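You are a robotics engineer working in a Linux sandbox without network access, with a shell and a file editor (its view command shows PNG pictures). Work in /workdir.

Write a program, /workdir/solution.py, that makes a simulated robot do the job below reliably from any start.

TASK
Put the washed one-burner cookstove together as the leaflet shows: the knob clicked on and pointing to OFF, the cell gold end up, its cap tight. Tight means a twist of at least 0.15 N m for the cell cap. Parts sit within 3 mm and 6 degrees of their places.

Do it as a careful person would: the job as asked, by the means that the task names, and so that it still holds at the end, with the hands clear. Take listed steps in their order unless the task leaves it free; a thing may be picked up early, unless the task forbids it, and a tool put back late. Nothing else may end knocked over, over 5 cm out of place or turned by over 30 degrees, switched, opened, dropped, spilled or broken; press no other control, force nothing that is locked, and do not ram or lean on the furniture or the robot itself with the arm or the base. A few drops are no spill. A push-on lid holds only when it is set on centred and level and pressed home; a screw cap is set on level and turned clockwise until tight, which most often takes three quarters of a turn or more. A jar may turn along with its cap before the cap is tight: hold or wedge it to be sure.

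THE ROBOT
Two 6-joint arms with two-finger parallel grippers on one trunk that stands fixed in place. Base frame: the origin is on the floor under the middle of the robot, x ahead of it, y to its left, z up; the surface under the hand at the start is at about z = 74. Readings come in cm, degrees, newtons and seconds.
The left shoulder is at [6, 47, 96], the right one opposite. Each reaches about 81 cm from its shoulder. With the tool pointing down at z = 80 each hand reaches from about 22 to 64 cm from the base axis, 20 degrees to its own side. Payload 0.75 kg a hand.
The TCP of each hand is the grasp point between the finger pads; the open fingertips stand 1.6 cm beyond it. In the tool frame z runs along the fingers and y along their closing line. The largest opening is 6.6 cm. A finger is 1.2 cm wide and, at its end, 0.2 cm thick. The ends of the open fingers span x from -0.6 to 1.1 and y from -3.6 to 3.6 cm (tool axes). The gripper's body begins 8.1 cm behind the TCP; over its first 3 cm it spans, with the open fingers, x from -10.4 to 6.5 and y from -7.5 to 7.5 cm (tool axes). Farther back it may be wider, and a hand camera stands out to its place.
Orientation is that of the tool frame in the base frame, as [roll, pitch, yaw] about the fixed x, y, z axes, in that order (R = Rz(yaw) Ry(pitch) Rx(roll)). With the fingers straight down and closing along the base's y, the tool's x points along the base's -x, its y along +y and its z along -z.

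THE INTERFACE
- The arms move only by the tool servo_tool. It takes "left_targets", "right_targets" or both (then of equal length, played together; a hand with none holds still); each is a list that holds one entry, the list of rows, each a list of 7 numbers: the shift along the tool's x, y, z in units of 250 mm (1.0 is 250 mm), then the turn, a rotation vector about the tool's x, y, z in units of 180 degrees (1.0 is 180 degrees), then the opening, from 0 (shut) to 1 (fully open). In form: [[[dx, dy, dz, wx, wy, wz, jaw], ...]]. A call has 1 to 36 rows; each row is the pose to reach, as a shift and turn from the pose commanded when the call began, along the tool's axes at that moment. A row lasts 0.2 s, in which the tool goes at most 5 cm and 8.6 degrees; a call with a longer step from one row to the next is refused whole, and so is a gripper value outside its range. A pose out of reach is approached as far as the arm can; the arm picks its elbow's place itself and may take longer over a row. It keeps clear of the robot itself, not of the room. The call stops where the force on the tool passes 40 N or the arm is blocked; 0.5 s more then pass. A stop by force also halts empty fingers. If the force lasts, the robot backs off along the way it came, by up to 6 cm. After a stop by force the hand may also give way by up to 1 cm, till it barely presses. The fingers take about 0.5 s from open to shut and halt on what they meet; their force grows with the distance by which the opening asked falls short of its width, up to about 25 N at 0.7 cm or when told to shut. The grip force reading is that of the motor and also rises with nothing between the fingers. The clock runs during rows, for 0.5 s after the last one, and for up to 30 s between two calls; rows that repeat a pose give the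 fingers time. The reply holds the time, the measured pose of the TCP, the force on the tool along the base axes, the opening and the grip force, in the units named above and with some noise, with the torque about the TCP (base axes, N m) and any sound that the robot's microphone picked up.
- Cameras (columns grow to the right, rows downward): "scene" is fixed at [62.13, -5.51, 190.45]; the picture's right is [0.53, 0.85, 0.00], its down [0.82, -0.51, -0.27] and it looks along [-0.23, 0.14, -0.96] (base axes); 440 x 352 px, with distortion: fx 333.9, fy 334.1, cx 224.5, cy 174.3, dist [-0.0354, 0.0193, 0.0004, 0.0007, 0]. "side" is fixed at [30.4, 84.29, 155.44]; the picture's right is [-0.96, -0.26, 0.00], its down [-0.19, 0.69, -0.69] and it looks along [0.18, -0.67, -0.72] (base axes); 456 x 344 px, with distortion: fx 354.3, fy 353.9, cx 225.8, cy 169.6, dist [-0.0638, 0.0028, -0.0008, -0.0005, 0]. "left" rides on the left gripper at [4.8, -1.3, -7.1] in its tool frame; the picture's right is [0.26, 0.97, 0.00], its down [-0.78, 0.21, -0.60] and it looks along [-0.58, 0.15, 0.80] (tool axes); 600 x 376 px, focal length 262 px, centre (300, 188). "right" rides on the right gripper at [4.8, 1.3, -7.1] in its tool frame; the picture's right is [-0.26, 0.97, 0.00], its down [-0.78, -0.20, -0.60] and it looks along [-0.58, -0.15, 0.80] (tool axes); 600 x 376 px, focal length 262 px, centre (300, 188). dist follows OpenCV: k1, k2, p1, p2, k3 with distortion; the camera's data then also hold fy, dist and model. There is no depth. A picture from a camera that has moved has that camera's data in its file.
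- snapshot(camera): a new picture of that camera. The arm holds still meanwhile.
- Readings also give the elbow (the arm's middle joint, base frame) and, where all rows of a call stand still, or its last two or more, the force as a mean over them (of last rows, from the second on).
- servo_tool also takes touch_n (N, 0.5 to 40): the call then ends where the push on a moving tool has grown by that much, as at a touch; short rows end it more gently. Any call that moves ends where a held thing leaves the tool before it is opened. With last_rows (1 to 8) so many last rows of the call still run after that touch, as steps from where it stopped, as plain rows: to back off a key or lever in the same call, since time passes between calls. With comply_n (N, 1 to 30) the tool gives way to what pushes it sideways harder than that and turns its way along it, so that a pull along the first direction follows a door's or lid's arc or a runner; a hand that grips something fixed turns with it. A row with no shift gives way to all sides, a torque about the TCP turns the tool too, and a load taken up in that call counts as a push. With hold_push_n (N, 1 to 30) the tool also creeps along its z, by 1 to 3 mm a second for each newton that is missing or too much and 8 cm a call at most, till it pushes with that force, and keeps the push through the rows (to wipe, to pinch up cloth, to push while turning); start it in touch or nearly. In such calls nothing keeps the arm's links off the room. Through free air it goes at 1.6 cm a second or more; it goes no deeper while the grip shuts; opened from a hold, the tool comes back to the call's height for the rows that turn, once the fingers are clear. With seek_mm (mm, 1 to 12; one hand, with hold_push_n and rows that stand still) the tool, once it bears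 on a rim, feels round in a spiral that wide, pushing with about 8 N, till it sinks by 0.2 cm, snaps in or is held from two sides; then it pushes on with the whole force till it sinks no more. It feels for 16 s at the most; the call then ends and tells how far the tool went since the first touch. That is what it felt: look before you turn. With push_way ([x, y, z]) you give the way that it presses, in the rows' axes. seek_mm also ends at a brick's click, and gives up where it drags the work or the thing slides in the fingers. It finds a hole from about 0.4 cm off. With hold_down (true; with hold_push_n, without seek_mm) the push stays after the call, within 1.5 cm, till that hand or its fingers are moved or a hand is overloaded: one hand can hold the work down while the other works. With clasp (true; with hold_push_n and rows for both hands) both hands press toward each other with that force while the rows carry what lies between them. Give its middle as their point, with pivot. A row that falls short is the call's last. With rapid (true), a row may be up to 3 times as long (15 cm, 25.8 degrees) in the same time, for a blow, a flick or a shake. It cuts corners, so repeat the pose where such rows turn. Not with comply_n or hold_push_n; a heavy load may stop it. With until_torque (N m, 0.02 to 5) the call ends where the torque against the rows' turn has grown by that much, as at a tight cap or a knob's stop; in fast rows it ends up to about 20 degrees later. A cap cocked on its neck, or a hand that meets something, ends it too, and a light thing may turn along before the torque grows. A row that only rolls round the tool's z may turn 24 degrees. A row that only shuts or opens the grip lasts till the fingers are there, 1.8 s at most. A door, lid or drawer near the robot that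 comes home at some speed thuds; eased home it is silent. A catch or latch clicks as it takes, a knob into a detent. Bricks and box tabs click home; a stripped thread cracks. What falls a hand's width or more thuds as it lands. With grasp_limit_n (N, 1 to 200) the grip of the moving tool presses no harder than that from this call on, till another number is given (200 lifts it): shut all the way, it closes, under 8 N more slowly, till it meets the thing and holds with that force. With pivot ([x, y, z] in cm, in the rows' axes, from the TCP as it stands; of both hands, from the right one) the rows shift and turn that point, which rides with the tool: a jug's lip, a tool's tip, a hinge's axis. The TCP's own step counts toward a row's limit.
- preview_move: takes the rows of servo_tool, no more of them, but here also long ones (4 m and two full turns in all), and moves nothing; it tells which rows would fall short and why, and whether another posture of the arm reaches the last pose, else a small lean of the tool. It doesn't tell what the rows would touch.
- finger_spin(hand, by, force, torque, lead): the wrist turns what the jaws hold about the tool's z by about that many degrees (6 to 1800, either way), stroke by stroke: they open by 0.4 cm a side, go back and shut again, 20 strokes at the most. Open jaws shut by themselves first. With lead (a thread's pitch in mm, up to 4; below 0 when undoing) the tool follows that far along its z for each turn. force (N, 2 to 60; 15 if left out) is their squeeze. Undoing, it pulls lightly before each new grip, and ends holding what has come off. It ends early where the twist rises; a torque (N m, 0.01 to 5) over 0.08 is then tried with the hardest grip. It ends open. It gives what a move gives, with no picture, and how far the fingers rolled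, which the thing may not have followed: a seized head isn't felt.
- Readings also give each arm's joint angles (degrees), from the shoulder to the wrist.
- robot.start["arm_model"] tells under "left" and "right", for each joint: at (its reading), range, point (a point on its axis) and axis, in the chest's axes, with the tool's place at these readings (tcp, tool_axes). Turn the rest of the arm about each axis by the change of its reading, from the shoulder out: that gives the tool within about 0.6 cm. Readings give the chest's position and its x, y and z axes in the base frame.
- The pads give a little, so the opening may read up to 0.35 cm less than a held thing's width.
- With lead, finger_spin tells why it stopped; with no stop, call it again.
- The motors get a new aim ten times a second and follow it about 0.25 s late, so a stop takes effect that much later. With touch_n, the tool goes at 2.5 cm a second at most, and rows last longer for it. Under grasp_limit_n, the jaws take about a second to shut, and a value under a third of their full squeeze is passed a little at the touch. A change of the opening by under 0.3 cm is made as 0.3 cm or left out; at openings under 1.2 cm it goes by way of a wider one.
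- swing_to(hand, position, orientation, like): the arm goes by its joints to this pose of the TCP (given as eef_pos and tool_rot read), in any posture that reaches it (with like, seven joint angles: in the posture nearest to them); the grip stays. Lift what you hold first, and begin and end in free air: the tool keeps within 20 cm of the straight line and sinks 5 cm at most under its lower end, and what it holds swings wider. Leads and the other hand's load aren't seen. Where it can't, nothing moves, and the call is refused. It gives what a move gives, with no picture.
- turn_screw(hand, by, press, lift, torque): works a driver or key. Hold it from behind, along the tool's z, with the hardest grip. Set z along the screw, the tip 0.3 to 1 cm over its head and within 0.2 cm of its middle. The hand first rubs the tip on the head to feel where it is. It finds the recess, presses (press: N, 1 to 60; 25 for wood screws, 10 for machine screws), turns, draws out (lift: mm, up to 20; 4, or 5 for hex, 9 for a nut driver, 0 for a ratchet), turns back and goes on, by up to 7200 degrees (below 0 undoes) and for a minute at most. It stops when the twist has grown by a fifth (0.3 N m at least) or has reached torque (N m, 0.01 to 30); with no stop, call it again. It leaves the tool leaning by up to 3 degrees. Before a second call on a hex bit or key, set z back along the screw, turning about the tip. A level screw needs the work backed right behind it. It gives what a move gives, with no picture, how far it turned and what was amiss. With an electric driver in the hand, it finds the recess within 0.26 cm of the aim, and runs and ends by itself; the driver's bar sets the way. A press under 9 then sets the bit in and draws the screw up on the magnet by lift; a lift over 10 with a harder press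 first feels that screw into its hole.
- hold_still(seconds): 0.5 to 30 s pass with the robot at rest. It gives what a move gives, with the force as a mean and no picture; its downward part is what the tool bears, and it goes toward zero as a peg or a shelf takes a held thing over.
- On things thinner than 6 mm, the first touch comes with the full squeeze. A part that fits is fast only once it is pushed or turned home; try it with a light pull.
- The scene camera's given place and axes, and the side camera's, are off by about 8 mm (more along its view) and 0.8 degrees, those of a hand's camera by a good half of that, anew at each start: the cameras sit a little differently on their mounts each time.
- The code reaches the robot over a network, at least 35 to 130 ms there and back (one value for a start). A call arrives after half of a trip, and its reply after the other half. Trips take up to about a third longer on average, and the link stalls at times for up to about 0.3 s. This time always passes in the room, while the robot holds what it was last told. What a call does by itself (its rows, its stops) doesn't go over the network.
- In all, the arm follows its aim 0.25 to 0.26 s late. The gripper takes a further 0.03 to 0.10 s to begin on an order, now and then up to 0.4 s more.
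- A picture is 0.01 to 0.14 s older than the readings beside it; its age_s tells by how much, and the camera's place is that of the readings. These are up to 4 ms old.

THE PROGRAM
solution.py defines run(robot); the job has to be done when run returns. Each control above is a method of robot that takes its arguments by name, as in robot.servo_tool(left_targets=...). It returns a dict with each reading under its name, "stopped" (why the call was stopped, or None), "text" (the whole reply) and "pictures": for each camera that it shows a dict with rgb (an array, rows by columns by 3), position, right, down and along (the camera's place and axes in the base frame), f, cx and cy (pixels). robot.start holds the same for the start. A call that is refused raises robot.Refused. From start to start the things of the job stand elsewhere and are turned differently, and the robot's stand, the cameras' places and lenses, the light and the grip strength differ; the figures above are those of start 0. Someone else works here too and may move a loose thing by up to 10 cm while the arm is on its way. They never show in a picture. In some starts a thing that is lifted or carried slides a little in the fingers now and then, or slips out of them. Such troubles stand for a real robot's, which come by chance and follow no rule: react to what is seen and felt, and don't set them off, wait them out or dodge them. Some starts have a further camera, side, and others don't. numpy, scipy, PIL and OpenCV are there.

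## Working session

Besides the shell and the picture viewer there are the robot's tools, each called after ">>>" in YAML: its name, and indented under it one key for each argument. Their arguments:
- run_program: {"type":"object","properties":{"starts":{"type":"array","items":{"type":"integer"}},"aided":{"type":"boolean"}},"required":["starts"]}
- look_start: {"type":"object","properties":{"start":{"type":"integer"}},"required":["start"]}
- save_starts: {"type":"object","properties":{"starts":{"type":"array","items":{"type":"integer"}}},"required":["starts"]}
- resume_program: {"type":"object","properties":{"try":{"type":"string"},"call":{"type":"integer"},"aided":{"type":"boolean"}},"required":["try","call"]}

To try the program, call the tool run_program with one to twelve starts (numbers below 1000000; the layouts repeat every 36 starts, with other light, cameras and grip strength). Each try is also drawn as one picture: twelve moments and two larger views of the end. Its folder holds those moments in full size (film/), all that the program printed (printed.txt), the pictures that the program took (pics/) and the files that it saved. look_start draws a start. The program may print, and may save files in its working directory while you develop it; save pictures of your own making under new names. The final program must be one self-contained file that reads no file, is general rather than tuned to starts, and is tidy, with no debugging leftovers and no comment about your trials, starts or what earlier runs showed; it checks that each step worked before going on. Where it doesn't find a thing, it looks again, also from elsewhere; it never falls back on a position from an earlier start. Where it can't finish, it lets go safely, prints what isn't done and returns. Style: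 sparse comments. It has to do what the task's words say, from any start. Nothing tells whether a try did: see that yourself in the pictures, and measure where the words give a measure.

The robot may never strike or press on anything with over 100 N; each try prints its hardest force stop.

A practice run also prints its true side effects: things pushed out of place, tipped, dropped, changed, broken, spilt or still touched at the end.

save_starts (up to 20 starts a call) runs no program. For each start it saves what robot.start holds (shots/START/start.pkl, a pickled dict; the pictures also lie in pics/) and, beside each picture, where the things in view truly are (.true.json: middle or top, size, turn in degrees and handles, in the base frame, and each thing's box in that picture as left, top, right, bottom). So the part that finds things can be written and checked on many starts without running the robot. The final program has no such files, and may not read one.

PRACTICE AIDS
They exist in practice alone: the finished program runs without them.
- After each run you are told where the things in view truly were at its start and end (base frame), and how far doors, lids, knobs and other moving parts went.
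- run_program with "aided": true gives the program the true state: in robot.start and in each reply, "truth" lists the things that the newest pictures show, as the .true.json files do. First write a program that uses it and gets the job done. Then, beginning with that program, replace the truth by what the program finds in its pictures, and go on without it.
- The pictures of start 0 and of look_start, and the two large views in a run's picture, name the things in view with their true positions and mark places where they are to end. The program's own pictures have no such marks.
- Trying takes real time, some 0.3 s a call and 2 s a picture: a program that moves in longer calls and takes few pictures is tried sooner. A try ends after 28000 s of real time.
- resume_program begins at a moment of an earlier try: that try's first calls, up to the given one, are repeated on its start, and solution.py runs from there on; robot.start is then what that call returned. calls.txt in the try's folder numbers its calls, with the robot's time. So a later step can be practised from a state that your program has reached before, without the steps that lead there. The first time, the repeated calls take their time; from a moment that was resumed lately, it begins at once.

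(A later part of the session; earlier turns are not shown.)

```bash
cd /workdir && cat src/c_vision.py src/d_arm.py
```

```text
# ---------------------------------------------------------------- fitting outlines to pictures

def tones(rgb):
    """Log brightness, redness and yellowness."""
    r, g, b = np.moveaxis(rgb, -1, 0)
    total = r + g + b + 30
    return np.stack([np.log(total / 3), (r - g) / total, ((r + g) / 2 - b) / total], -1)


def camera_pose(picture):
    u, _, vt = np.linalg.svd(np.stack([picture[k] for k in ('right', 'down', 'along')], 1))
    return pose(picture['position'], u @ vt)


class View:
    """A picture without distortion, with its camera's pose and the fingers that ride with that camera."""

    def __init__(self, picture):
        rgb = np.ascontiguousarray(picture['rgb'], np.uint8)
        self.f, self.centre = picture['f'], np.array([picture['cx'], picture['cy']]) - .5
        if picture.get('dist') is not None:
            lens, plain = (np.array([[self.f, 0, self.centre[0]], [0, fy, self.centre[1]], [0, 0, 1]])
                           for fy in (picture['fy'], self.f))
            rgb = cv2.undistort(rgb, lens, np.array(picture['dist'], float), None, plain)
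        self.rgb = cv2.GaussianBlur(rgb.astype(np.float32), (0, 0), .6)
        self.size = np.array(rgb.shape[1::-1])
        self.T = camera_pose(picture)
        self.riders = []

    def project(self, points):
        p = carry(inv(self.T), points)
        return self.centre + self.f * p[..., :2] / np.maximum(p[..., 2:], 1e-3)

    def rays(self, pixels):
        return unit(np.c_[(pixels - self.centre) / self.f, np.ones(len(pixels))]) @ self.T[:3, :3].T

    def shows(self, pixels, margin=3):
        return ((pixels > margin) & (pixels < self.size - 1 - margin)).all(-1)

    def colours(self, pixels):
        grid = np.clip(pixels, -9, 9999).astype(np.float32)
        return cv2.remap(self.rgb, grid[..., 0], grid[..., 1], cv2.INTER_CUBIC, borderMode=cv2.BORDER_REPLICATE).clip(0)

    def fingers(self):
        return [Body(b.name, b.solids, self.T @ b.T) for b in self.riders]


class Outline:
    """The edges of a body that a view should show, as points with the materials on either side."""

    def __init__(self, view, body, scene, creases=False):
        self.view, self.body = view, body
        eye = view.T[:3, 3]
        local_eye = carry(inv(body.T), eye)
        found = [e for s in body.solids if s.marked for e in s.edges(local_eye, 2.5 / view.f)]
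        self.points, self.tangents = (np.vstack(column) for column in zip(*found))
        self.keep(view.shows(self.pixels()[0]))
        pixels, normals = self.pixels()
        bodies = [body] + [b for b in scene if b is not body] + view.fingers()
        depth, material, owner = (a.reshape(4, -1) for a in cast(
            bodies, eye, view.rays(np.vstack([pixels + s * normals for s in (-.15, .15, -1.8, 1.8)]))))
        behind = depth[:2] - np.linalg.norm(carry(body.T, self.points) - eye, axis=1)
        slack = .1 + depth[:2].min(0) / view.f * 2
        seen = (behind > -slack).all(0) & ((behind < 3 * slack) & (owner[:2] == 0)).any(0)
        seen &= (material[:2] == material[2:]).all(0)
        contrast = TONE[material[1]] - TONE[material[0]]
        direction = contrast / (SPREAD[material[0]] ** 2 + SPREAD[material[1]] ** 2)
        clarity = (direction * contrast).sum(1)
        self.crease = (material[0] == material[1]) & creases & (owner < len(bodies) - len(view.riders)).all(0)
        self.direction = direction / (clarity[:, None] + 1e-9)
        self.keep(seen & ((clarity > 1.2) | self.crease), 'direction', 'crease')
        self.normals, self.least = self.pixels()[1], .5 * creases

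    def keep(self, chosen, *more):
        for name in ('points', 'tangents', *more):
            setattr(self, name, getattr(self, name)[chosen])

    def pixels(self):
        a, b = (self.view.project(carry(self.body.T, self.points + s * self.tangents)) for s in (0, .01))
        return a, unit(b - a)[:, ::-1] * (1, -1)

    def search(self, reach):
        """Notes the likeliest few edges of the picture across each point."""
        pixels, self.normals = self.pixels()
        if not len(pixels):
            self.found = self.strength = np.zeros((0, 3))
            return
        steps = np.arange(-np.ceil(reach) - 2, np.ceil(reach) + 2.1, .5)
        rgb = self.view.colours(pixels[:, None] + steps[:, None] * self.normals[:, None])
        slope = np.linalg.norm(rgb[:, 2:] - rgb[:, :-2], axis=2)
        before, here, after = slope[:, 2:-4], slope[:, 3:-3], slope[:, 4:-2]
        tone = (tones(rgb) * self.direction[:, None]).sum(2)
        likeness = np.where(self.crease[:, None], .5, np.clip(1.8 * (tone[:, 8:] - tone[:, :-8]) - .2, self.least, 1))
        strength = likeness * here ** 2 / (here ** 2 + 40) * ((here >= before) & (here > after))
        where = steps[4:-4] + .25 * np.clip((after - before) / (2 * here - before - after + 1e-6), -1, 1)
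        best = np.argsort(-strength * (1 + here / 200), axis=1)[:, :3]
        self.strength = np.take_along_axis(strength, best, 1)
        self.found = np.take_along_axis(where, best, 1) + (pixels * self.normals).sum(1)[:, None]

    def misses(self, scale):
        """How far each point lies from its edge (pixels), and how much that edge is trusted."""
        miss = self.found - (self.view.project(carry(self.body.T, self.points)) * self.normals).sum(1)[:, None]
        trust = self.strength / (1 + (miss / scale) ** 2) ** 2
        rows, best = np.arange(len(miss)), trust.argmax(1)
        return miss[rows, best], trust[rows, best]

    def slopes(self, about):
        """How the points' pixels move across their edges as the body shifts, and turns about a point."""
        world = carry(self.body.T, self.points)
        p = carry(inv(self.view.T), world)
        g = np.c_[self.normals, -(self.normals * p[:, :2]).sum(1) / p[:, 2]] * self.view.f / p[:, 2:]
        g = g @ self.view.T[:3, :3].T
        return np.c_[g, np.radians(np.cross(world - about, g))]

    def agreement(self):
        """The marks that the points earn for lying on edges of the right kind, and the most they could."""
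        self.search(2)
        weight = np.where(self.crease, .6, 1)
        return self.misses(2.)[1] @ weight, np.where(self.crease, .4, 1) @ weight


class Free:
    """A view's or body's pose that a fit may change, with what is known of it beforehand."""

    def __init__(self, thing, doubt):
        self.thing, self.prior, self.doubt, self.knowledge = thing, thing.T, doubt, np.linalg.inv(doubt)


def give(shift, twist, axes=np.eye(3), lever=np.zeros(3)):
    """The covariance of a pose that may be off by so much along and about axes that lie a lever's length away."""
    spread = np.block([[axes, np.radians(np.cross(axes.T, lever)).T], [np.zeros((3, 3)), axes]])
    return spread @ np.diag(np.r_[np.ones(3) * shift, np.ones(3) * twist] ** 2) @ spread.T


def fit(pairs, frees, scene, reaches):
    """Moves the free poses till the outlines of the (view, body) pairs lie on the pictures' edges."""
    for reach in reaches:
        outlines = [Outline(v, b, scene, reach <= 3 and isinstance(b, Part)) for v, b in pairs]
        for outline in outlines:
            outline.search(reach)
        for scale in np.geomspace(reach, max(reach / 3, .9), 5):
            H, pull = np.zeros((6 * len(frees),) * 2), np.zeros(6 * len(frees))
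            for k, free in enumerate(frees):
                part = slice(6 * k, 6 * k + 6)
                H[part, part], pull[part] = free.knowledge, -free.knowledge @ offset(free.thing.T, free.prior)
            for outline in outlines:
                if len(outline.points):
                    miss, trust = outline.misses(scale)
                    signs = [(f.thing is outline.body) - (f.thing is outline.view) for f in frees]
                    J = np.hstack([s * outline.slopes(f.thing.T[:3, 3]) if s else np.zeros((len(miss), 6))
                                   for s, f in zip(signs, frees)])
                    weighted = J.T * trust / scale ** 2
                    H, pull = H + weighted @ J, pull + weighted @ miss
            spread = np.linalg.inv(H)
            for k, (free, step) in enumerate(zip(frees, (spread @ pull).reshape(-1, 6))):
                free.thing.T = nudged(free.thing.T, step)
                free.doubt = spread[6 * k:6 * k + 6, 6 * k:6 * k + 6]
    return outlines


def agreement(outlines):
    earned, most = np.sum([outline.agreement() for outline in outlines], axis=0)
    return earned / (most + 5)


def best_fit(starts, doubt, thing, pairs, scene, reaches):
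    """Fits one pose from several starts and keeps the best; gives its agreement and what the fit knows of it."""
    trials, prior = [], thing.T
    for start in starts:
        thing.T = prior
        free = Free(thing, doubt)
        thing.T = start
        trials.append((agreement(fit(pairs, [free], scene, reaches)), thing.T, free))
    quality, thing.T, free = winner(trials)
    return quality, free


# ---------------------------------------------------------------- the arms

UPPER_ARM, ELBOW_SET, FOREARM, HAND = 30.585, 11.225, 30., 19.97
LOWEST = np.array([-120, -95, 24, -130, 13, -168])
HIGHEST = np.array([120, 67, 168, 130, 121, 168])
WANDER = np.array([.15, .2, .25, .35, .35, .4])
DOWN = np.diag([-1., 1, -1])


class Setback(Exception):
    """A step went wrong in a way that a fresh look and another try may mend."""


class Lost(Setback):
    """A part is not where it was thought to be."""


class Arm:
    """One arm. A posture is its six joint angles as read; a pose is that of the TCP where it truly is."""

    def __init__(self, robot, name):
        self.robot, self.name = robot, name
        self.side = 1 if name == 'left' else -1
        self.shoulder = np.add(robot.start['chest position'], robot.start['arm_model'][name]['point'][1]).round(1)
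        # What the readings are off by: a shift, a turn of the tool, lasting joint offsets and passing ones.
        self.error = np.zeros(18)
        self.doubt = np.diag(np.r_[1.5, 1.5, .6, 2.5, 2.5, 2.5, 1, 1, 1.5, 2, 2, 2, WANDER] ** 2)
        self.friction = np.array([[-.15, -.3, -.2, -.15, -.3, -.25], [.15, .5, .35, .2, .25, .2]])
        self.jaw, self.load, self.grip, self.q, self.other = OPENING, None, None, None, None
        self.out_of_step, self.heard_snap = True, False
        self.note(robot.start)
        self.ordered, self.mount = self.read, self.find_mount()

    def note(self, reply):
        self.reply = reply
        self.read = pose(self.reading('eef_pos'), Rotation.from_euler('xyz', self.reading('tool_rot'), True).as_matrix())
        self.width = self.reading('gripper_width')
        self.heard_snap |= any(sound in str(reply.get('heard')) for sound in ('snap', 'click'))
        before, self.q = self.q, self.joints(self.read)
        if before is not None:
            kept = np.exp(-.1 - np.abs(self.q - before).max() / 40)
            fade = np.r_[np.ones(12), np.full(6, kept)]
            self.error *= fade
            self.doubt = self.doubt * np.outer(fade, fade) + np.diag(np.r_[np.zeros(12), WANDER ** 2 * (1 - kept ** 2)])
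        self.carry_load()

    def carry_load(self):
        if self.load:
            self.load.T = self.pose() @ self.grip

    def reading(self, what):
        return np.array(self.reply[f'{self.name}_{what}'], float)

    def forward(self, q):
        base = turn(Z, q[0])
        forearm = base @ turn(Y, q[1] + q[2])
        R = forearm @ turn(Z, q[3]) @ turn(Y, q[4]) @ turn(Z, q[5])
        upper = base @ turn(Y, q[1] + ELBOW_SET)
        return pose(self.shoulder + UPPER_ARM * upper[:, 2] + FOREARM * forearm[:, 2] + HAND * R[:, 2], R)

    def joints(self, T):
        wrist = T[:3, 3] - HAND * T[:3, 2] - self.shoulder
        span, slope, waist = np.linalg.norm(wrist), heading((wrist[2], np.hypot(*wrist[:2]))), heading(wrist)
        up, down = (np.degrees(np.arccos(np.clip((a * a + span * span - b * b) / (2 * a * span), -1, 1)))
                    for a, b in ((UPPER_ARM, FOREARM), (FOREARM, UPPER_ARM)))
        W = (turn(Z, waist) @ turn(Y, slope + down)).T @ T[:3, :3]
        return np.array([waist, slope - up - ELBOW_SET, up + down + ELBOW_SET, heading(W[:, 2]),
                         heading((W[2, 2], np.hypot(*W[:2, 2]))), heading((-W[2, 0], W[2, 1]))])

    def pose(self, q=None, error=None):
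        q, error = self.q if q is None else q, self.error if error is None else error
        return pose(error[:3]) @ self.forward(q + error[6:12] + error[12:]) @ pose(R=turn(error[3:6], 1))

    def posture(self, T):
        error = self.error
        return self.joints(pose(-error[:3]) @ T @ pose(R=turn(error[3:6], -1))) - error[6:12] - error[12:]

    def camera_slopes(self):
        here = self.pose() @ self.mount
        return np.stack([offset(self.pose(error=self.error + .01 * e) @ self.mount, here) / .01 for e in np.eye(18)], 1)

    def camera_doubt(self):
        J = self.camera_slopes()
        return J @ self.doubt @ J.T + give(.02, .06)

    def learn(self, camera):
        """Takes in where a fit has found this arm's camera to be."""
        gain = self.doubt @ self.camera_slopes().T @ camera.knowledge
        self.doubt = self.doubt - gain @ (self.camera_doubt() - camera.doubt) @ gain.T
        for _ in range(2):
            self.error = self.error + gain @ offset(camera.thing.T, self.pose() @ self.mount)
        self.carry_load()

    def fingers(self, T):
        return [Body('finger', FINGERS[side], T @ pose(Y * side * self.width / 2)) for side in FINGERS]

    def find_mount(self):
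        """How the camera sits on the hand, from where it sees the fingers."""
        view, fingers = View(self.robot.start['pictures'][self.name]), self.fingers(pose())
        view.T = pose((4.8, -1.27 * self.side, -7.1), (inv(self.read) @ view.T)[:3, :3])
        best_fit([pose(shift) @ view.T for shift in (0 * Z, .8 * Z, -.8 * Z, .5 * X, -.5 * X)], give((.35, .3, .5), .3),
                 view, [(view, f) for f in fingers], fingers, (28, 20, 12, 6, 3, 2, 2))
        return view.T

    def view(self):
        view = View(self.robot.snapshot(camera=self.name)['pictures'][self.name])
        view.T, view.riders = self.pose() @ self.mount, self.fingers(inv(self.mount))
        return view

    def reaches(self, T, spare=0):
        q = self.posture(T)
        return (q > LOWEST + spare).all() and (q < HIGHEST - spare).all()

    def holds(self, part):
        return self.jaw == 0 and max(part.width - .5, .08) < self.width < part.width + .35

    def send(self, orders, **options):
        for first in range(0, len(orders), 36):
            steps = [inv(self.ordered) @ T for T in orders[first:first + 36]]
            rows = [[*(T[:3, 3] / 25).tolist(), *(turn_vector(T[:3, :3]) / 180).tolist(), float(self.jaw / OPENING)]
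                    for T in steps]
            self.note(self.robot.servo_tool(**{f'{self.name}_targets': [rows]}, **options))
            self.ordered = orders[first + len(rows) - 1]
            if self.reply['stopped']:
                self.other.note(self.reply)
                for arm in (self, self.other):
                    arm.ordered, arm.out_of_step = arm.read, True
                raise Setback(self.reply['stopped'])

    def drag(self, q, rising):
        """How far each joint's order has to run ahead of it, against its friction and the arm's weight."""
        upper, forearm = np.sin(np.radians([q[1] + ELBOW_SET, q[1] + q[2]]))
        weight = np.array([0, upper + .45 * forearm, .36 * forearm, 0, 0, 0])
        return np.where(rising, self.friction[1] - .65 * weight, self.friction[0] - 1.95 * weight)

    def follow(self, postures, **options):
        lead, last, orders = self.joints(self.ordered) - self.q, self.q, []
        for q in postures:
            moving = np.abs(q - last) > .03
            wanted = np.where(moving, self.drag(q, q > last), lead)
            lead = lead + np.clip(wanted - lead, -1.2, 1.2)
            last = np.where(moving, q, last)
            orders.append(self.forward(q + lead))
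        self.send(orders, **options)

    def sweep(self, *postures, pace=1.):
        """Goes by the joints through these postures, easing in and out."""
        knots = np.array([self.q, *postures])
        fine = np.vstack([np.linspace(a, b, 8, endpoint=False) for a, b in zip(knots, knots[1:])] + [knots[-1]])
        poses = [self.forward(q) for q in fine]
        steps = np.array([offset(b, a) for a, b in zip(poses, poses[1:])])
        rows = np.r_[0, np.cumsum(np.max([np.linalg.norm(steps[:, :3], axis=1) / 3.6, np.linalg.norm(steps[:, 3:], axis=1) / 6.5,
                                          np.abs(np.diff(fine, axis=0)).max(1) / 10], axis=0))] / pace
        speed = np.convolve(np.ones(int(rows[-1]) + 1), np.ones(3))
        at = np.cumsum(speed) / speed.sum() * rows[-1]
        self.follow(np.stack([np.interp(at, rows, column) for column in fine.T], 1))

    def glide(self, T, step=.5):
        """Goes straight, at about step cm a row, and ends slowly."""
        start, first = self.pose(), self.q
        way = offset(T, start)
        rows = int(max(np.linalg.norm(way[:3]), np.linalg.norm(way[3:]) / 4) / step) + 1
        speed = np.convolve(np.ones(rows), (2, 2, 1))
        self.follow([self.posture(nudged(start, way * s)) for s in np.cumsum(speed) / speed.sum()])
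        rising = self.q > first
        surprise = self.joints(self.ordered) - self.q - self.drag(self.q, rising)
        self.friction[rising.astype(int), range(6)] += np.clip(surprise, -.6, .6) * .4 * (abs(self.q - first) > .3)

    def trim(self, point, goal, within):
        """Brings a point that rides with the tool to its goal; the last bit is left to the wrist, which sticks least."""
        for _ in range(6):
            here = carry(self.pose(), point)
            miss = goal - here
            if abs(miss[2]) > .2 or np.hypot(*miss[:2]) > .35:
                self.glide(pose(miss) @ self.pose())
            elif np.hypot(*miss[:2]) > within:
                wrist = np.eye(6)[3:5]
                slopes = np.stack([carry(self.pose(self.q + w), point) - here for w in wrist], 1)[:2]
                change = np.linalg.solve(slopes.T @ slopes + .005 * np.eye(2), slopes.T @ miss[:2]) @ wrist
                order = self.joints(self.ordered)
                slack = self.q + self.drag(self.q, change > 0) - order
                change += slack * (slack * change > 0) * (abs(change) > .1)
                self.send([self.forward(order + s * change) for s in (.4, .7, .9)])
            else:
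                return

    def lower(self, goal):
        """Lowers the load toward a pose till it bears on something; gives how high over that pose it stays."""
        height, stalls = self.load.T[2, 3] - goal[2, 3], 0
        while stalls < (2 if height > .3 else 1) and height > -.6:
            step = np.clip(height + .3, .5, .7) + .2 * stalls
            self.glide(raised(goal, height - step) @ inv(self.grip), step=.25)
            before, height = height, self.load.T[2, 3] - goal[2, 3]
            stalls = stalls + 1 if before - height < step - .35 else 0
        self.relax()
        return height

    def press(self, depth):
        """Bears down harder, by about 10 N for each cm, with a slight wiggle and giving way sideways."""
        shift = np.r_[.012 * self.reading('wrist_force')[:2], -depth]
        self.send([nudged(self.ordered, np.r_[shift * s, 2.5 * np.sin(2 * np.pi * s) * Z]) for s in np.arange(1, 9) / 8])

    def relax(self):
        """Orders the pose in which the hand stays where it is and pushes nothing."""
        order, rest = self.joints(self.ordered), self.q + (self.drag(self.q, True) + self.drag(self.q, False)) / 2
        self.send([self.forward(q) for q in np.linspace(order, rest, 4)[1:]])

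    def twist(self, centre, degrees):
        """Turns clockwise about a vertical axis, bearing down lightly; gives the torque that is left then (N m)."""
        start = self.pose()
        self.follow([self.posture(raised(turned_about(start, centre, turn(Z, -degrees * s)), -.2 * s))
                     for s in np.linspace(0, 1, int(abs(degrees) / 7) + 2)[1:]])
        return -self.reading('moment') @ self.read[:3, 2]

    def set_jaw(self, width, **options):
        self.jaw = min(width, OPENING)
        self.send([self.ordered] * 3, **options)

    def fall_in_step(self):
        """After a stop the ordered pose is only roughly known; a swing on the spot sets it anew."""
        if self.out_of_step:
            try:
                T = self.read
                self.note(self.robot.swing_to(hand=self.name, position=self.reading('eef_pos').tolist(),
                                              orientation=self.reading('tool_rot').tolist(),
                                              like=self.reading('joint angles').tolist()))
                self.ordered, self.out_of_step = T, bool(self.reply['stopped'])
            except self.robot.Refused:
                pass
```

```bash
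cd /workdir && cat src/e_scene.py
```

```text
# ---------------------------------------------------------------- finding things

SEEN = .36
NEAR, WIDE = (10, 5, 3, 2), (24, 14, 8, 5, 3, 2)
CELL = .5
GRID = np.stack(np.meshgrid(np.arange(10, 90, CELL), np.arange(-70, 78, CELL), indexing='ij'), -1)
KERNEL = np.stack(np.meshgrid(*[np.arange(-50, 50.1, CELL)] * 2, indexing='ij'), -1)


def grown(mask):
    return cv2.dilate(mask.astype(np.uint8), np.ones((3, 3))) > 0


class Survey:
    """Where a view shows a material that the known bodies don't account for, and how far it sees."""

    def __init__(self, view, bodies):
        self.view = view
        pixels = np.stack(np.meshgrid(*(np.arange(0, n, 2.) for n in view.size)), -1)
        depth, material, owner = (a.reshape(pixels.shape[:2]) for a in cast(
            view.fingers() + bodies, view.T[:3, 3], view.rays(pixels.reshape(-1, 2))))
        blind = (owner >= 0) & (owner < len(view.riders)) | (material == OTHER) & bool(bodies)
        self.depth = np.where(grown(blind), 0, depth)
        tone, plain = tones(view.rgb[::2, ::2]), np.isin(material, (WOOD, BENCH, STEEL))
        if plain.sum() > 500:
            tone -= np.median(tone[plain] - TONE[material[plain]], axis=0)
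        else:
            tone -= np.median(tone[tone[..., 0] > np.percentile(tone[..., 0], 35)], axis=0) - TONE[OTHER]
        odds = {m: (1 + (((tone - TONE[m]) / SPREAD[m]) ** 2).sum(-1) / 10) ** -8 / SPREAD[m].prod()
                for m in (DARK, STEEL, WOOD, STAIN, BENCH, BRASS, RED, BLUE)}
        total = sum(odds.values())
        self.likeness = {m: chance / total * ~grown(material == m) for m, chance in odds.items()}

    def sample(self, points, materials):
        pixels, away = self.view.project(points), np.linalg.norm(points - self.view.T[:3, 3], axis=-1)
        column, row = np.moveaxis(np.clip(pixels + 1, 0, self.view.size - 1).astype(int) // 2, -1, 0)
        weight = self.view.shows(pixels) * (self.depth[row, column] > away - .3) * 30 / np.maximum(away, 20)
        return sum(self.likeness[m][row, column] for m in materials) * weight, weight


def shares(surveys, materials, heights, *masks):
    """For each mask laid on each place of the grid, the share of it that looks like these materials."""
    points = np.dstack([GRID, np.broadcast_to(heights, GRID.shape[:2])])
    like, seen = np.sum([s.sample(points, materials) for s in surveys], axis=0)
    return [cv2.filter2D(like, -1, mask / mask.sum(), borderType=cv2.BORDER_CONSTANT)
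            / (cv2.filter2D(seen, -1, mask / mask.sum(), borderType=cv2.BORDER_CONSTANT) + .08) for mask in masks]


def peaks(score, count, least):
    score = score.copy()
    for _ in range(count):
        at = np.unravel_index(score.argmax(), score.shape)
        if score[at] < least:
            return
        yield at
        score[np.linalg.norm(GRID - GRID[at], axis=-1) < 3] = 0


class Scene:
    """Where everything is thought to be."""

    def __init__(self):
        self.board, self.stove = Body('board', BOARD), Body('stove', STOVE)
        self.bench, self.leaflet = Body('bench', WORKBENCH), Body('leaflet', LEAFLET)
        self.stand = Body('stand', ROBOT_STAND, pose())
        self.parts = parts_in_order()

    def bodies(self, *without):
        return [b for b in (self.board, self.stove, self.bench, self.leaflet, self.stand, *self.parts)
                if b.T is not None and b not in without]

    def set_board(self, T):
        self.board.T = self.bench.T = self.leaflet.T = T
        self.stove.T = T @ STOVE_ON_BOARD

    def find_board(self, view):
        surveys, top, best = [Survey(view, [])], BENCH_Z + BOARD_THICKNESS, (0, None)
        for yaw in range(-20, 21, 4):
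            x, y = np.moveaxis(KERNEL @ turn(Z, yaw)[:2, :2], -1, 0)
            outside = np.maximum(abs(x) - 16.5, abs(y) - 41)
            stove = np.maximum(abs(x - 1) - 14, abs(y) - 12.5)
            inner, outer = shares(surveys, [WOOD], top, (abs(outside + 3) < 3) & (stove > 4), abs(outside - 2) < 2)
            steel, beside = shares(surveys, [STEEL], top + STOVE_HEIGHT, stove < 0, abs(stove - 1.5) < 1.5)
            score = inner - outer + (steel - beside) / 2
            for at in peaks(score, 1, max(best[0], .5)):
                best = score[at], pose((*GRID[at], top), turn(Z, yaw))
        if best[0]:
            self.set_board(best[1])
            for reaches in ((5,), (3, 2)):
                fit([(view, self.board)], [Free(self.board, give((1, 1, .001), (.001, .001, 3)))], self.bodies(), reaches)
                self.set_board(self.board.T)
        return best[0] > 0

    def take_bearings(self, arm, view):
        """The first fit of a hand's camera, which may be far off what its arm reads."""
        starts = [nudged(arm.pose(), np.r_[0, 0, 0, 4 * axis]) @ arm.mount for axis in (0 * Z, X, Y, Z, -X, -Y, -Z)]
        quality, camera = best_fit(starts, arm.camera_doubt(), view, [(view, self.board), (view, self.stove)],
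                                   self.bodies(), (24, 16, 8, 4, 2))
        if quality > .45:
            arm.learn(camera)
        return quality > .45

    def seat(self, part):
        return raised(self.stove.T @ part.seat, -min(part.sunk, part.travel))

    def ground(self, places):
        """The height of the stove, board or bench at these places."""
        points = np.concatenate([places, 0 * places[..., :1]], -1)
        x, y, _ = np.moveaxis(carry(inv(self.board.T), points), -1, 0)
        u, v, _ = np.moveaxis(carry(inv(self.stove.T), points), -1, 0)
        return (BENCH_Z + BOARD_THICKNESS * ((abs(x) < 16.5) & (abs(y) < 41))
                + STOVE_HEIGHT * ((abs(u + 4) < 14) & (abs(v) < 12.5)))

    def place_camera(self, arm, view):
        """Fits the view to the stove, the parts on it and the board, and tells how well. The stove may have slid."""
        fitted = [(part, inv(self.stove.T) @ part.T) for part in self.parts if part.fitted]
        pairs = [(view, body) for body in (self.board, self.stove, *(part for part, _ in fitted))]
        doubt, expected, fingers, bodies = arm.camera_doubt(), view.T, view.riders, self.bodies(arm.load)
        if arm.load:
            view.riders = fingers + [Body('load', arm.load.solids, inv(arm.mount) @ arm.grip)]
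        J = np.vstack([Outline(*pair, bodies).slopes(view.T[:3, 3]) for pair in pairs])
        wide = np.clip(3 * np.sqrt(((J @ doubt) * J).sum(1).max(initial=0)), 16, 45)
        trials = []
        for reaches in ((9, 5, 3), (wide, wide / 2, 8, 5, 3)):
            view.T = expected
            trials.append((agreement(fit(pairs, [Free(view, doubt * (1 + 3 * len(trials)))], bodies, reaches)), view.T))
            if trials[-1][0] > .7:
                break
        view.T = expected
        frees = [Free(view, doubt), Free(self.stove, give((.04, .04, .001), (.001, .001, .1)))]
        frees += [Free(part, give(.04, (.4, .4, 2))) for part, _ in fitted]
        view.T = winner(trials)[1]
        quality = agreement(fit(pairs, frees, bodies, (3, 2)))
        if quality > .35:
            arm.learn(frees[0])
        else:
            view.T, self.stove.T = expected, frees[1].prior
        for part, on_stove in fitted:
            part.T = self.stove.T @ on_stove
        view.riders = fingers
        return quality

    def refit(self, part, views, doubt, reaches):
        """Fits a part to the views; tells how well it agrees with them."""
        return agreement(fit([(view, part) for view in views], [Free(part, doubt)], self.bodies(), reaches))

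    def confirm(self, part, view, expected, doubt, wide):
        """Takes a part to be near its expected pose, unless a wider search from where it was does clearly better."""
        trials = []
        for part.T, spread, reaches, favour in ((expected, doubt, NEAR, .08), (expected, wide, NEAR, 0), (part.T, wide, WIDE, 0)):
            quality = self.refit(part, [view], spread, reaches)
            trials.append((quality + favour, quality, part.T))
        _, quality, part.T = winner(trials)
        return quality

    def place_load(self, arm, view):
        """Finds how a part lies in the fingers, between which it can slide and swivel."""
        part, tool = arm.load, arm.pose()
        lever = part.T[:3, 3] - carry(tool, TIP - .5 * Z)
        quality = self.confirm(part, view, part.T, give(.05, (.4, .8, .4), tool[:3, :3], lever),
                               give((.4, .05, .4), (3, 8, 3), tool[:3, :3], lever))
        arm.grip = inv(tool) @ part.T
        return quality

    def set_down(self, part, views, reaches=(3, 2, 2)):
        """Fits a loose part so that it rests on something, and squarely if it seems nearly so."""
        up = part.T[:3, 2]
        square = min((Z, -Z, unit(up * (1, 1, 0) + 1e-6 * X)), key=lambda way: angle(up, way))
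        slant = 4 if angle(up, square) > 7 else .05
        if slant < 1:
            part.T = turned_about(part.T, part.middle(), turn_onto(up, square))
        corners, eye = carry(part.T, part.corners), part.middle() + 200 * Z
        rays, foot = unit(corners - eye), corners[corners[:, 2].argmin()]
        gaps = np.r_[eye[2] + cast(self.bodies(part), eye, rays)[0] * rays[:, 2], BENCH_Z] - foot[2]
        lever = part.T[:3, 3] - foot
        part.T = raised(part.T, gaps[np.abs(gaps).argmin()])
        return self.refit(part, views, give((.4, .4, .02), (slant, slant, 5), lever=lever), reaches)

    def settle(self, part, views, *searches):
        """Fits a loose part where it is, and also freely with each of these searches; keeps the best."""
        start = part.T
        trials = [(self.set_down(part, views, (8, 5, 3, 2)) + .03, part.T)]
        for reaches in searches:
            part.T = start
            trials.append((self.refit(part, views, self.vague(part), reaches) - .15, part.T))
            trials.append((self.set_down(part, views), part.T))
        if part.name == 'knob':
            part.T = winner(trials)[1] @ pose(R=turn(Z, 180))
            trials.append((self.set_down(part, views), part.T))
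        quality, part.T = winner(trials)
        return quality

    def check_seat(self, part, view):
        """Finds out whether a part that was put on its seat sits there; tells how well it is seen."""
        seat = self.seat(part)
        spin = heading((inv(seat) @ part.T)[:3, 0])
        quality = self.confirm(part, view, seat @ pose(R=turn(Z, spin)), give((.2, .2, .01), (.05, .05, 3)),
                               give(.4, 25 / part.radius, lever=part.T[:3, 3] - part.middle()))
        part.fitted = quality > SEEN and self.judge_seat(part)
        return quality

    def judge_seat(self, part):
        seat = self.seat(part)
        off = inv(seat) @ part.T
        shift = carry(off, Z * part.height / 2) - Z * part.height / 2
        part.fitted = (np.hypot(*shift[:2]) < .24 and abs(shift[2] + .3) < .6 and angle(off[:3, 2], Z) < 5
                       and (not part.period or abs(wrap(heading(off[:3, 0]), part.period)) < 4))
        if part.fitted:
            part.T = seat @ pose(shift * (1, 1, 0), turn(Z, heading(off[:3, 0])))
        return part.fitted

    def spots(self, part, surveys):
        """The places that have the colour and about the size of a part."""
        r = np.linalg.norm(KERNEL, axis=-1)
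        inner, outer, height = part.patch
        like, around = shares(surveys, part.materials, self.ground(GRID) + height,
                              (r >= inner) & (r <= outer), abs(r - part.radius - 1.9) < .7)
        return [GRID[at] for at in peaks(like - around, 6, .2)]

    def laid(self, part, place, R):
        low = (part.corners @ R.T)[:, 2].min()
        return pose((*place - R[:2, 2] * part.height / 2, self.ground(place) - low), R)

    def guess(self, part, place, surveys, tilts):
        """The best pose of a part near a place, and how well it agrees with the pictures."""
        point = np.r_[place, self.ground(place) + part.patch[2]] + part.patch[1] * np.array([X, Y, -X, -Y])
        surveys = sorted(surveys, key=lambda s: -s.sample(point, part.materials)[1].sum())[:3]
        views, trials = [s.view for s in surveys], []
        for tilt in tilts:
            for way, spin in itertools.product(range(0, 360, 360 if tilt % 180 == 0 else 90 if tilt < 30 else 45),
                                               np.linspace(0, part.period, 6 if part.period else 1, endpoint=False)):
                part.T = self.laid(part, place, turn(turn(Z, way) @ X, tilt) @ turn(Z, spin))
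                trials.append((self.refit(part, views[:2], self.vague(part), (8, 4)), part.T))
        finals = []
        for _, part.T in sorted(trials, key=lambda trial: -trial[0])[:3]:
            finals.append((self.settle(part, views, (5, 3, 2)), part.T))
        part.T = None
        return winner(finals)

    def vague(self, part):
        return give(1, np.array([50, 50, 120]) / part.radius, lever=part.T[:3, 3] - part.middle())

    def with_its_kind(self, T, part):
        """A hint between parts that look alike: those of the burner dry on the side where their stands are."""
        return (carry(inv(self.board.T), T[:3, 3])[1] > 0) == (not part.seat[:2, 3].any())

    def find_parts(self, views, wanted):
        """Looks for the wanted parts in the views, first standing or leaning, then lying in any way."""
        for tilts, enough in (((0,), .7), ((0, 25), .66), ((0, 25, 55, 90, 125, 160, 180), .5)):
            missing = [part for part in wanted if part.T is None]
            if not missing:
                break
            surveys = [Survey(view, self.bodies()) for view in views]
            guesses = [(*self.guess(part, place, surveys, tilts), part)
                       for part in missing for place in self.spots(part, surveys)]
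            self.guesses = getattr(self, 'guesses', []) + [guesses]
            for quality, T, part in sorted(guesses, key=lambda guess: -guess[0] - .1 * self.with_its_kind(*guess[1:])):
                middle = carry(T, Z * part.height / 2)
                taken = any(p.T is not None and p.materials & part.materials and np.hypot(*(p.middle() - middle)[:2]) < 2.5
                            for p in missing)
                if part.T is None and quality > enough and not taken:
                    part.T = T
```

```bash
cd /workdir && cat src/f_plan.py
```

```text
# ---------------------------------------------------------------- planning

def box_points(*spans, gap=1.4):
    axes = [np.linspace(a, b, int(np.ceil((b - a) / gap)) + 1) for a, b in spans]
    return np.array([p for p in itertools.product(*axes) if any(v in span for v, span in zip(p, spans))])


def hand_points(side, jaw):
    """Points on the hand, and the room that each of them needs."""
    blade = np.array([np.linspace(a, b, 12) for a, b in zip(*np.split(FINGERS[1][0].corners, 2))]).reshape(-1, 3)
    one = np.vstack([blade, FINGER_ROOT]) + Y * jaw / 2
    points = np.vstack([one, one * (1, -1, 1), HAND_BODY, HAND_CAMERA * (1, -side, 1)])
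    return points, np.interp(-points[:, 2], (-1.6, 6), (.05, .75))


FINGER_ROOT = box_points((-2.6, 3), (.6, 3), (-6.4, -5))
HAND_CAMERA = box_points((4.2, 6.4), (.4, 2.4), (-8.8, -6.8))
HAND_BODY = np.vstack([box_points((-2.6, 2.6), (-7.5, 7.5), (-10.6, -7.9)),
                       box_points((-10.4, -5), (-2.4, 2.4), (-14, -10.1)),
                       box_points((-4.5, 3), (-3, 3), (-22, -12), gap=2.6)])
STANDOFF = 3.5
HOVER = 1.3
SHORT = .35
SLACK = .25
PLAY = 1.5
REGRIP_COST = 8.


def leaning(way, tilt):
    return turn(Z, way) @ turn(Y, -tilt) @ DOWN


def backed(T, distance):
    return T @ pose(-distance * Z)


def jaw_for(part):
    return min(part.width + PLAY, OPENING)


def droop(part):
    return part.radius / 2


def holds(part):
    """The ways to take a part: how awkward each is, and the tool's pose in the part's frame."""
    def pinch(tilt, x=0):
        R = leaning(0, tilt)
        tip = (x + .35 * R[0, 2], 0, part.tips + .5 * abs(R[0, 2]))
        return pose(tip - R @ TIP, R)

    if part.name == 'drip dish':
        turns = [leaning(0, 33) @ turn(Z, spin) for spin in (90, -90)]
        return [(0, pose((-6.52, 0, part.tips) - R @ TIP, R)) for R in turns]
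    tilts = (0, 6, 12, 18, 24, 30, 35, 40, 45, -10, -20, -30, -40, -50, -60)
    ways = [((tilt / 22) ** 2, pinch(tilt, -4.5 * (part.name == 'pan support'))) for tilt in tilts]
    if part.name == 'knob':
        ways += [(cost, pose(R=turn(Z, 180)) @ hold) for cost, hold in ways]
    return ways


class Planner:
    """Chooses hands, grips and ways that are in reach and clear of the scene."""

    def __init__(self, scene, arms):
        self.scene, self.arms, self.failed_grips = scene, arms, []

    def room(self, arm, T, jaw, without=None, loaded=False):
        points, needs = hand_points(arm.side, jaw)
        if loaded:
            points = np.vstack([points, carry(arm.grip, arm.load.corners)])
            needs = np.r_[needs, np.zeros(len(points) - len(needs))]
        points = carry(T, points)
        return min((body.distance(points) - needs).min() for body in self.scene.bodies(without))

    def strain(self, arm, T, slack=0):
        q = arm.posture(T)
        spare = np.minimum(q - LOWEST, HIGHEST - q)
        if spare.min() < -10 * slack:
            return np.inf
        failures = sum(np.linalg.norm(offset(T, grip) / np.repeat((3, 20), 3)) < 1 for grip in self.failed_grips)
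        return ((np.clip(1 - spare / 16, 0, 1) ** 2).sum() * 3 + (q[3] / 60) ** 2 + (q[5] / 130) ** 2
                + (max(0, angle(T[:3, 2], -Z) - 40) / 8) ** 2 + bool(arm.load) * abs(q[5] - arm.q[5]) / 200 + 2 * failures)

    def best_turn(self, arm, part, T, hold, lift, slack=0):
        """Of the poses that hold a part at T in this way, the easiest: its cost and the tool's pose."""
        options = []
        for spin in range(0, 360, part.period or 15):
            tool = T @ pose(R=turn(Z, spin)) @ hold
            if tool[2, 2] < -.3 and arm.reaches(tool, -10 * slack):
                poses = tool, raised(tool, lift), backed(tool, STANDOFF)
                options.append((max(self.strain(arm, T, slack) for T in poses), tool))
        best = np.inf, None
        for strain, tool in sorted(options, key=lambda option: option[0]):
            if strain >= best[0]:
                break
            room = self.room(arm, tool, jaw_for(part), part)
            if room > -slack:
                wide = min(self.room(arm, backed(tool, d), jaw_for(part) + .6, part) for d in (.7, STANDOFF))
                cost = strain + 5 * max(0, .5 - wide)
                if wide > -.25 - slack and cost < best[0]:
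                    best = cost, tool
        return best

    def landing(self, arm, part, goal, hold, depth, slack=0):
        """How the arm best sets a held part on a goal: the cost and the part's pose. The dish may land edge first."""
        out = unit(hold[:3, 2] * (1, 1, 0))
        for tilt in (0, 4, 7, 10, 12) if part.name == 'drip dish' else (0,):
            tipped = turned_about(hold, -6.2 * out, turn(np.cross(out, Z), tilt))
            cost, tool = self.best_turn(arm, part, raised(goal, SHORT), tipped, depth + HOVER - SHORT, slack)
            if tool is not None:
                return cost, raised(tool, -SHORT) @ inv(hold)
        return np.inf, None

    def first_landing(self, arm, targets):
        for target, slack in itertools.product(targets, (0, 2 * SLACK)):
            _, goal = self.landing(arm, arm.load, target[0], inv(arm.grip), target[1], slack)
            if goal is not None:
                return target, goal
        raise Setback('it lies badly in the fingers')

    def rests(self, part):
        """Where a part can be put down to be taken anew, by either hand, and how deep it goes in there."""
        if part.name == 'drip dish':
            return []
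        if part.name == 'pan support':
            return [(self.scene.seat(part) @ pose(R=turn(Z, yaw)), part.depth) for yaw in (30, 45, 60)]
        yaws = OFF + np.array((0, -40, 40, -140, 140) if part.period else (0,))
        poses = [self.scene.stove.T @ pose((-14.8, y, 0), turn(Z, yaw)) for y in (-2.2, 1) for yaw in yaws]
        others = self.scene.bodies(part, self.scene.stove)
        return [(T, 0) for T in poses if all(b.distance(carry(T, part.corners)).min() > .6 for b in others)]

    def move(self, part, slack=0):
        """The next move of a part: the arm, the tool's pose to take it, and its rest, or None for its seat."""
        ways = [(arm, hold) for arm in self.arms for _, hold in holds(part)]
        awkward = np.array([cost for _ in self.arms for cost, _ in holds(part)])
        taking = [self.best_turn(arm, part, part.T, hold, part.lift, slack) for arm, hold in ways]
        take = awkward + [cost for cost, _ in taking]
        put = np.array([self.landing(arm, part, self.scene.seat(part), hold, part.depth)[0] for arm, hold in ways])
        options = [((take + put).min(), (take + put).argmin(), None)]
        if options[0][0] > REGRIP_COST:
            for rest, depth in self.rests(part):
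                there = np.array([self.best_turn(arm, part, rest, hold, depth + HOVER)[0] if useful else np.inf
                                  for (arm, hold), useful in zip(ways, np.isfinite(np.minimum(take, put)))])
                options.append(((take + there).min() + (there + awkward + put).min() + REGRIP_COST,
                                (take + there).argmin(), (rest, depth)))
        cost, k, rest = cheapest(options)
        self.cost = cost
        if np.isfinite(cost):
            return ways[k][0], taking[k][1], rest
        if slack:
            raise Lost('no grip in reach takes it to its seat')
        return self.move(part, SLACK)

    def upright_grip(self, part):
        """The arm and the tool's pose that take a part most nearly from above."""
        options = [(4 * awkward + cost, arm, tool) for arm in self.arms for awkward, hold in holds(part)
                   for cost, tool in [self.best_turn(arm, part, part.T, hold, 0)]]
        cost, arm, tool = cheapest(options)
        if np.isinf(cost):
            raise Setback('it is out of reach')
        return arm, tool

    def stroke(self, part):
        """The arm and the tool's pose from which a part can be turned far clockwise, and by how many degrees."""
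        options = []
        for arm, (awkward, hold) in itertools.product(self.arms, holds(part)[:5]):
            tools = [part.T @ pose(R=turn(Z, -spin)) @ hold for spin in range(0, 360, 10)]
            strains = [max(self.strain(arm, T), self.strain(arm, backed(T, STANDOFF))) for T in tools]
            free = [np.isfinite(strain) and self.room(arm, T, jaw_for(part), part) > 0 for T, strain in zip(tools, strains)]
            for first in range(36):
                span = 10 * ((free[first:] + free[:first] + [False]).index(False) - 1)
                options.append((span - 60 * awkward - 10 * min(strains), arm, tools[first], span))
        _, arm, tool, span = winner(options)
        if span < 30:
            raise Setback('it is out of reach')
        return arm, tool, span

    def lifted(self, arm, T, height):
        """The posture with the TCP at least that high, drawn in as far as its reach asks."""
        T = raised(T, max(0, height - T[2, 3]))
        wrist = backed(T, HAND)[:3, 3] - arm.shoulder - arm.error[:3]
        excess = max(0, np.hypot(*wrist[:2]) - np.sqrt(59.3 ** 2 - wrist[2] ** 2))
        return np.clip(arm.posture(pose(-excess * unit(wrist * (1, 1, 0))) @ T), LOWEST, HIGHEST)

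    def way(self, arm, goal):
        """Postures that lead to the goal over whatever stands between, with room for a load to droop."""
        start, end, options = arm.pose(), arm.posture(goal), []
        low = min(start[2, 3], goal[2, 3])
        for height in (None, *np.arange(low + 2, max(low + 8, 104), 2.5)):
            knots = [self.lifted(arm, T, height) for T in (start, goal) if height] + [end]
            poses = [arm.pose(q) for a, b in zip([arm.q] + knots, knots)
                     for q in np.linspace(a, b, int(np.abs((b - a) * (1, 1, 1, .4, .4, .3)).max() / 1.5) + 2)]
            rooms = np.array([self.room(arm, T, max(arm.jaw, arm.width), arm.load, bool(arm.load)) for T in poses])
            gone = np.r_[0, np.cumsum([np.linalg.norm(b[:2, 3] - a[:2, 3]) for a, b in zip(poses, poses[1:])])]
            needed = np.minimum(1.6, np.minimum(rooms[0] + .25 * gone, rooms[-1] + .25 * (gone[-1] - gone)) - .3)
            options.append(((rooms - needed).min(), height))
            if options[-1][0] > 0:
                break
        height, spare = winner(options)[1], droop(arm.load) if arm.load else 0
        return [self.lifted(arm, T, height + spare) for T in (start, goal) if height] + [end]

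    def viewpoint(self, arm, point, distance, way):
        """A pose from which the camera sees a point between the fingers, looking about that way."""
        options = []
        for swerve, tilt in itertools.product(range(-60, 61, 20), (-20, -10, 0, 10, 20, 30)):
            R = leaning(way + swerve, tilt)
            T = pose(point - R @ (TIP + unit(TIP - arm.mount[:3, 3]) * distance), R)
            options.append((self.strain(arm, T) + (swerve / 25) ** 2 + (tilt / 15 + .4) ** 2, T))
        for cost, T in sorted(options, key=lambda option: option[0]):
            if np.isfinite(cost) and self.room(arm, T, OPENING) > 1.2:
                return T
```

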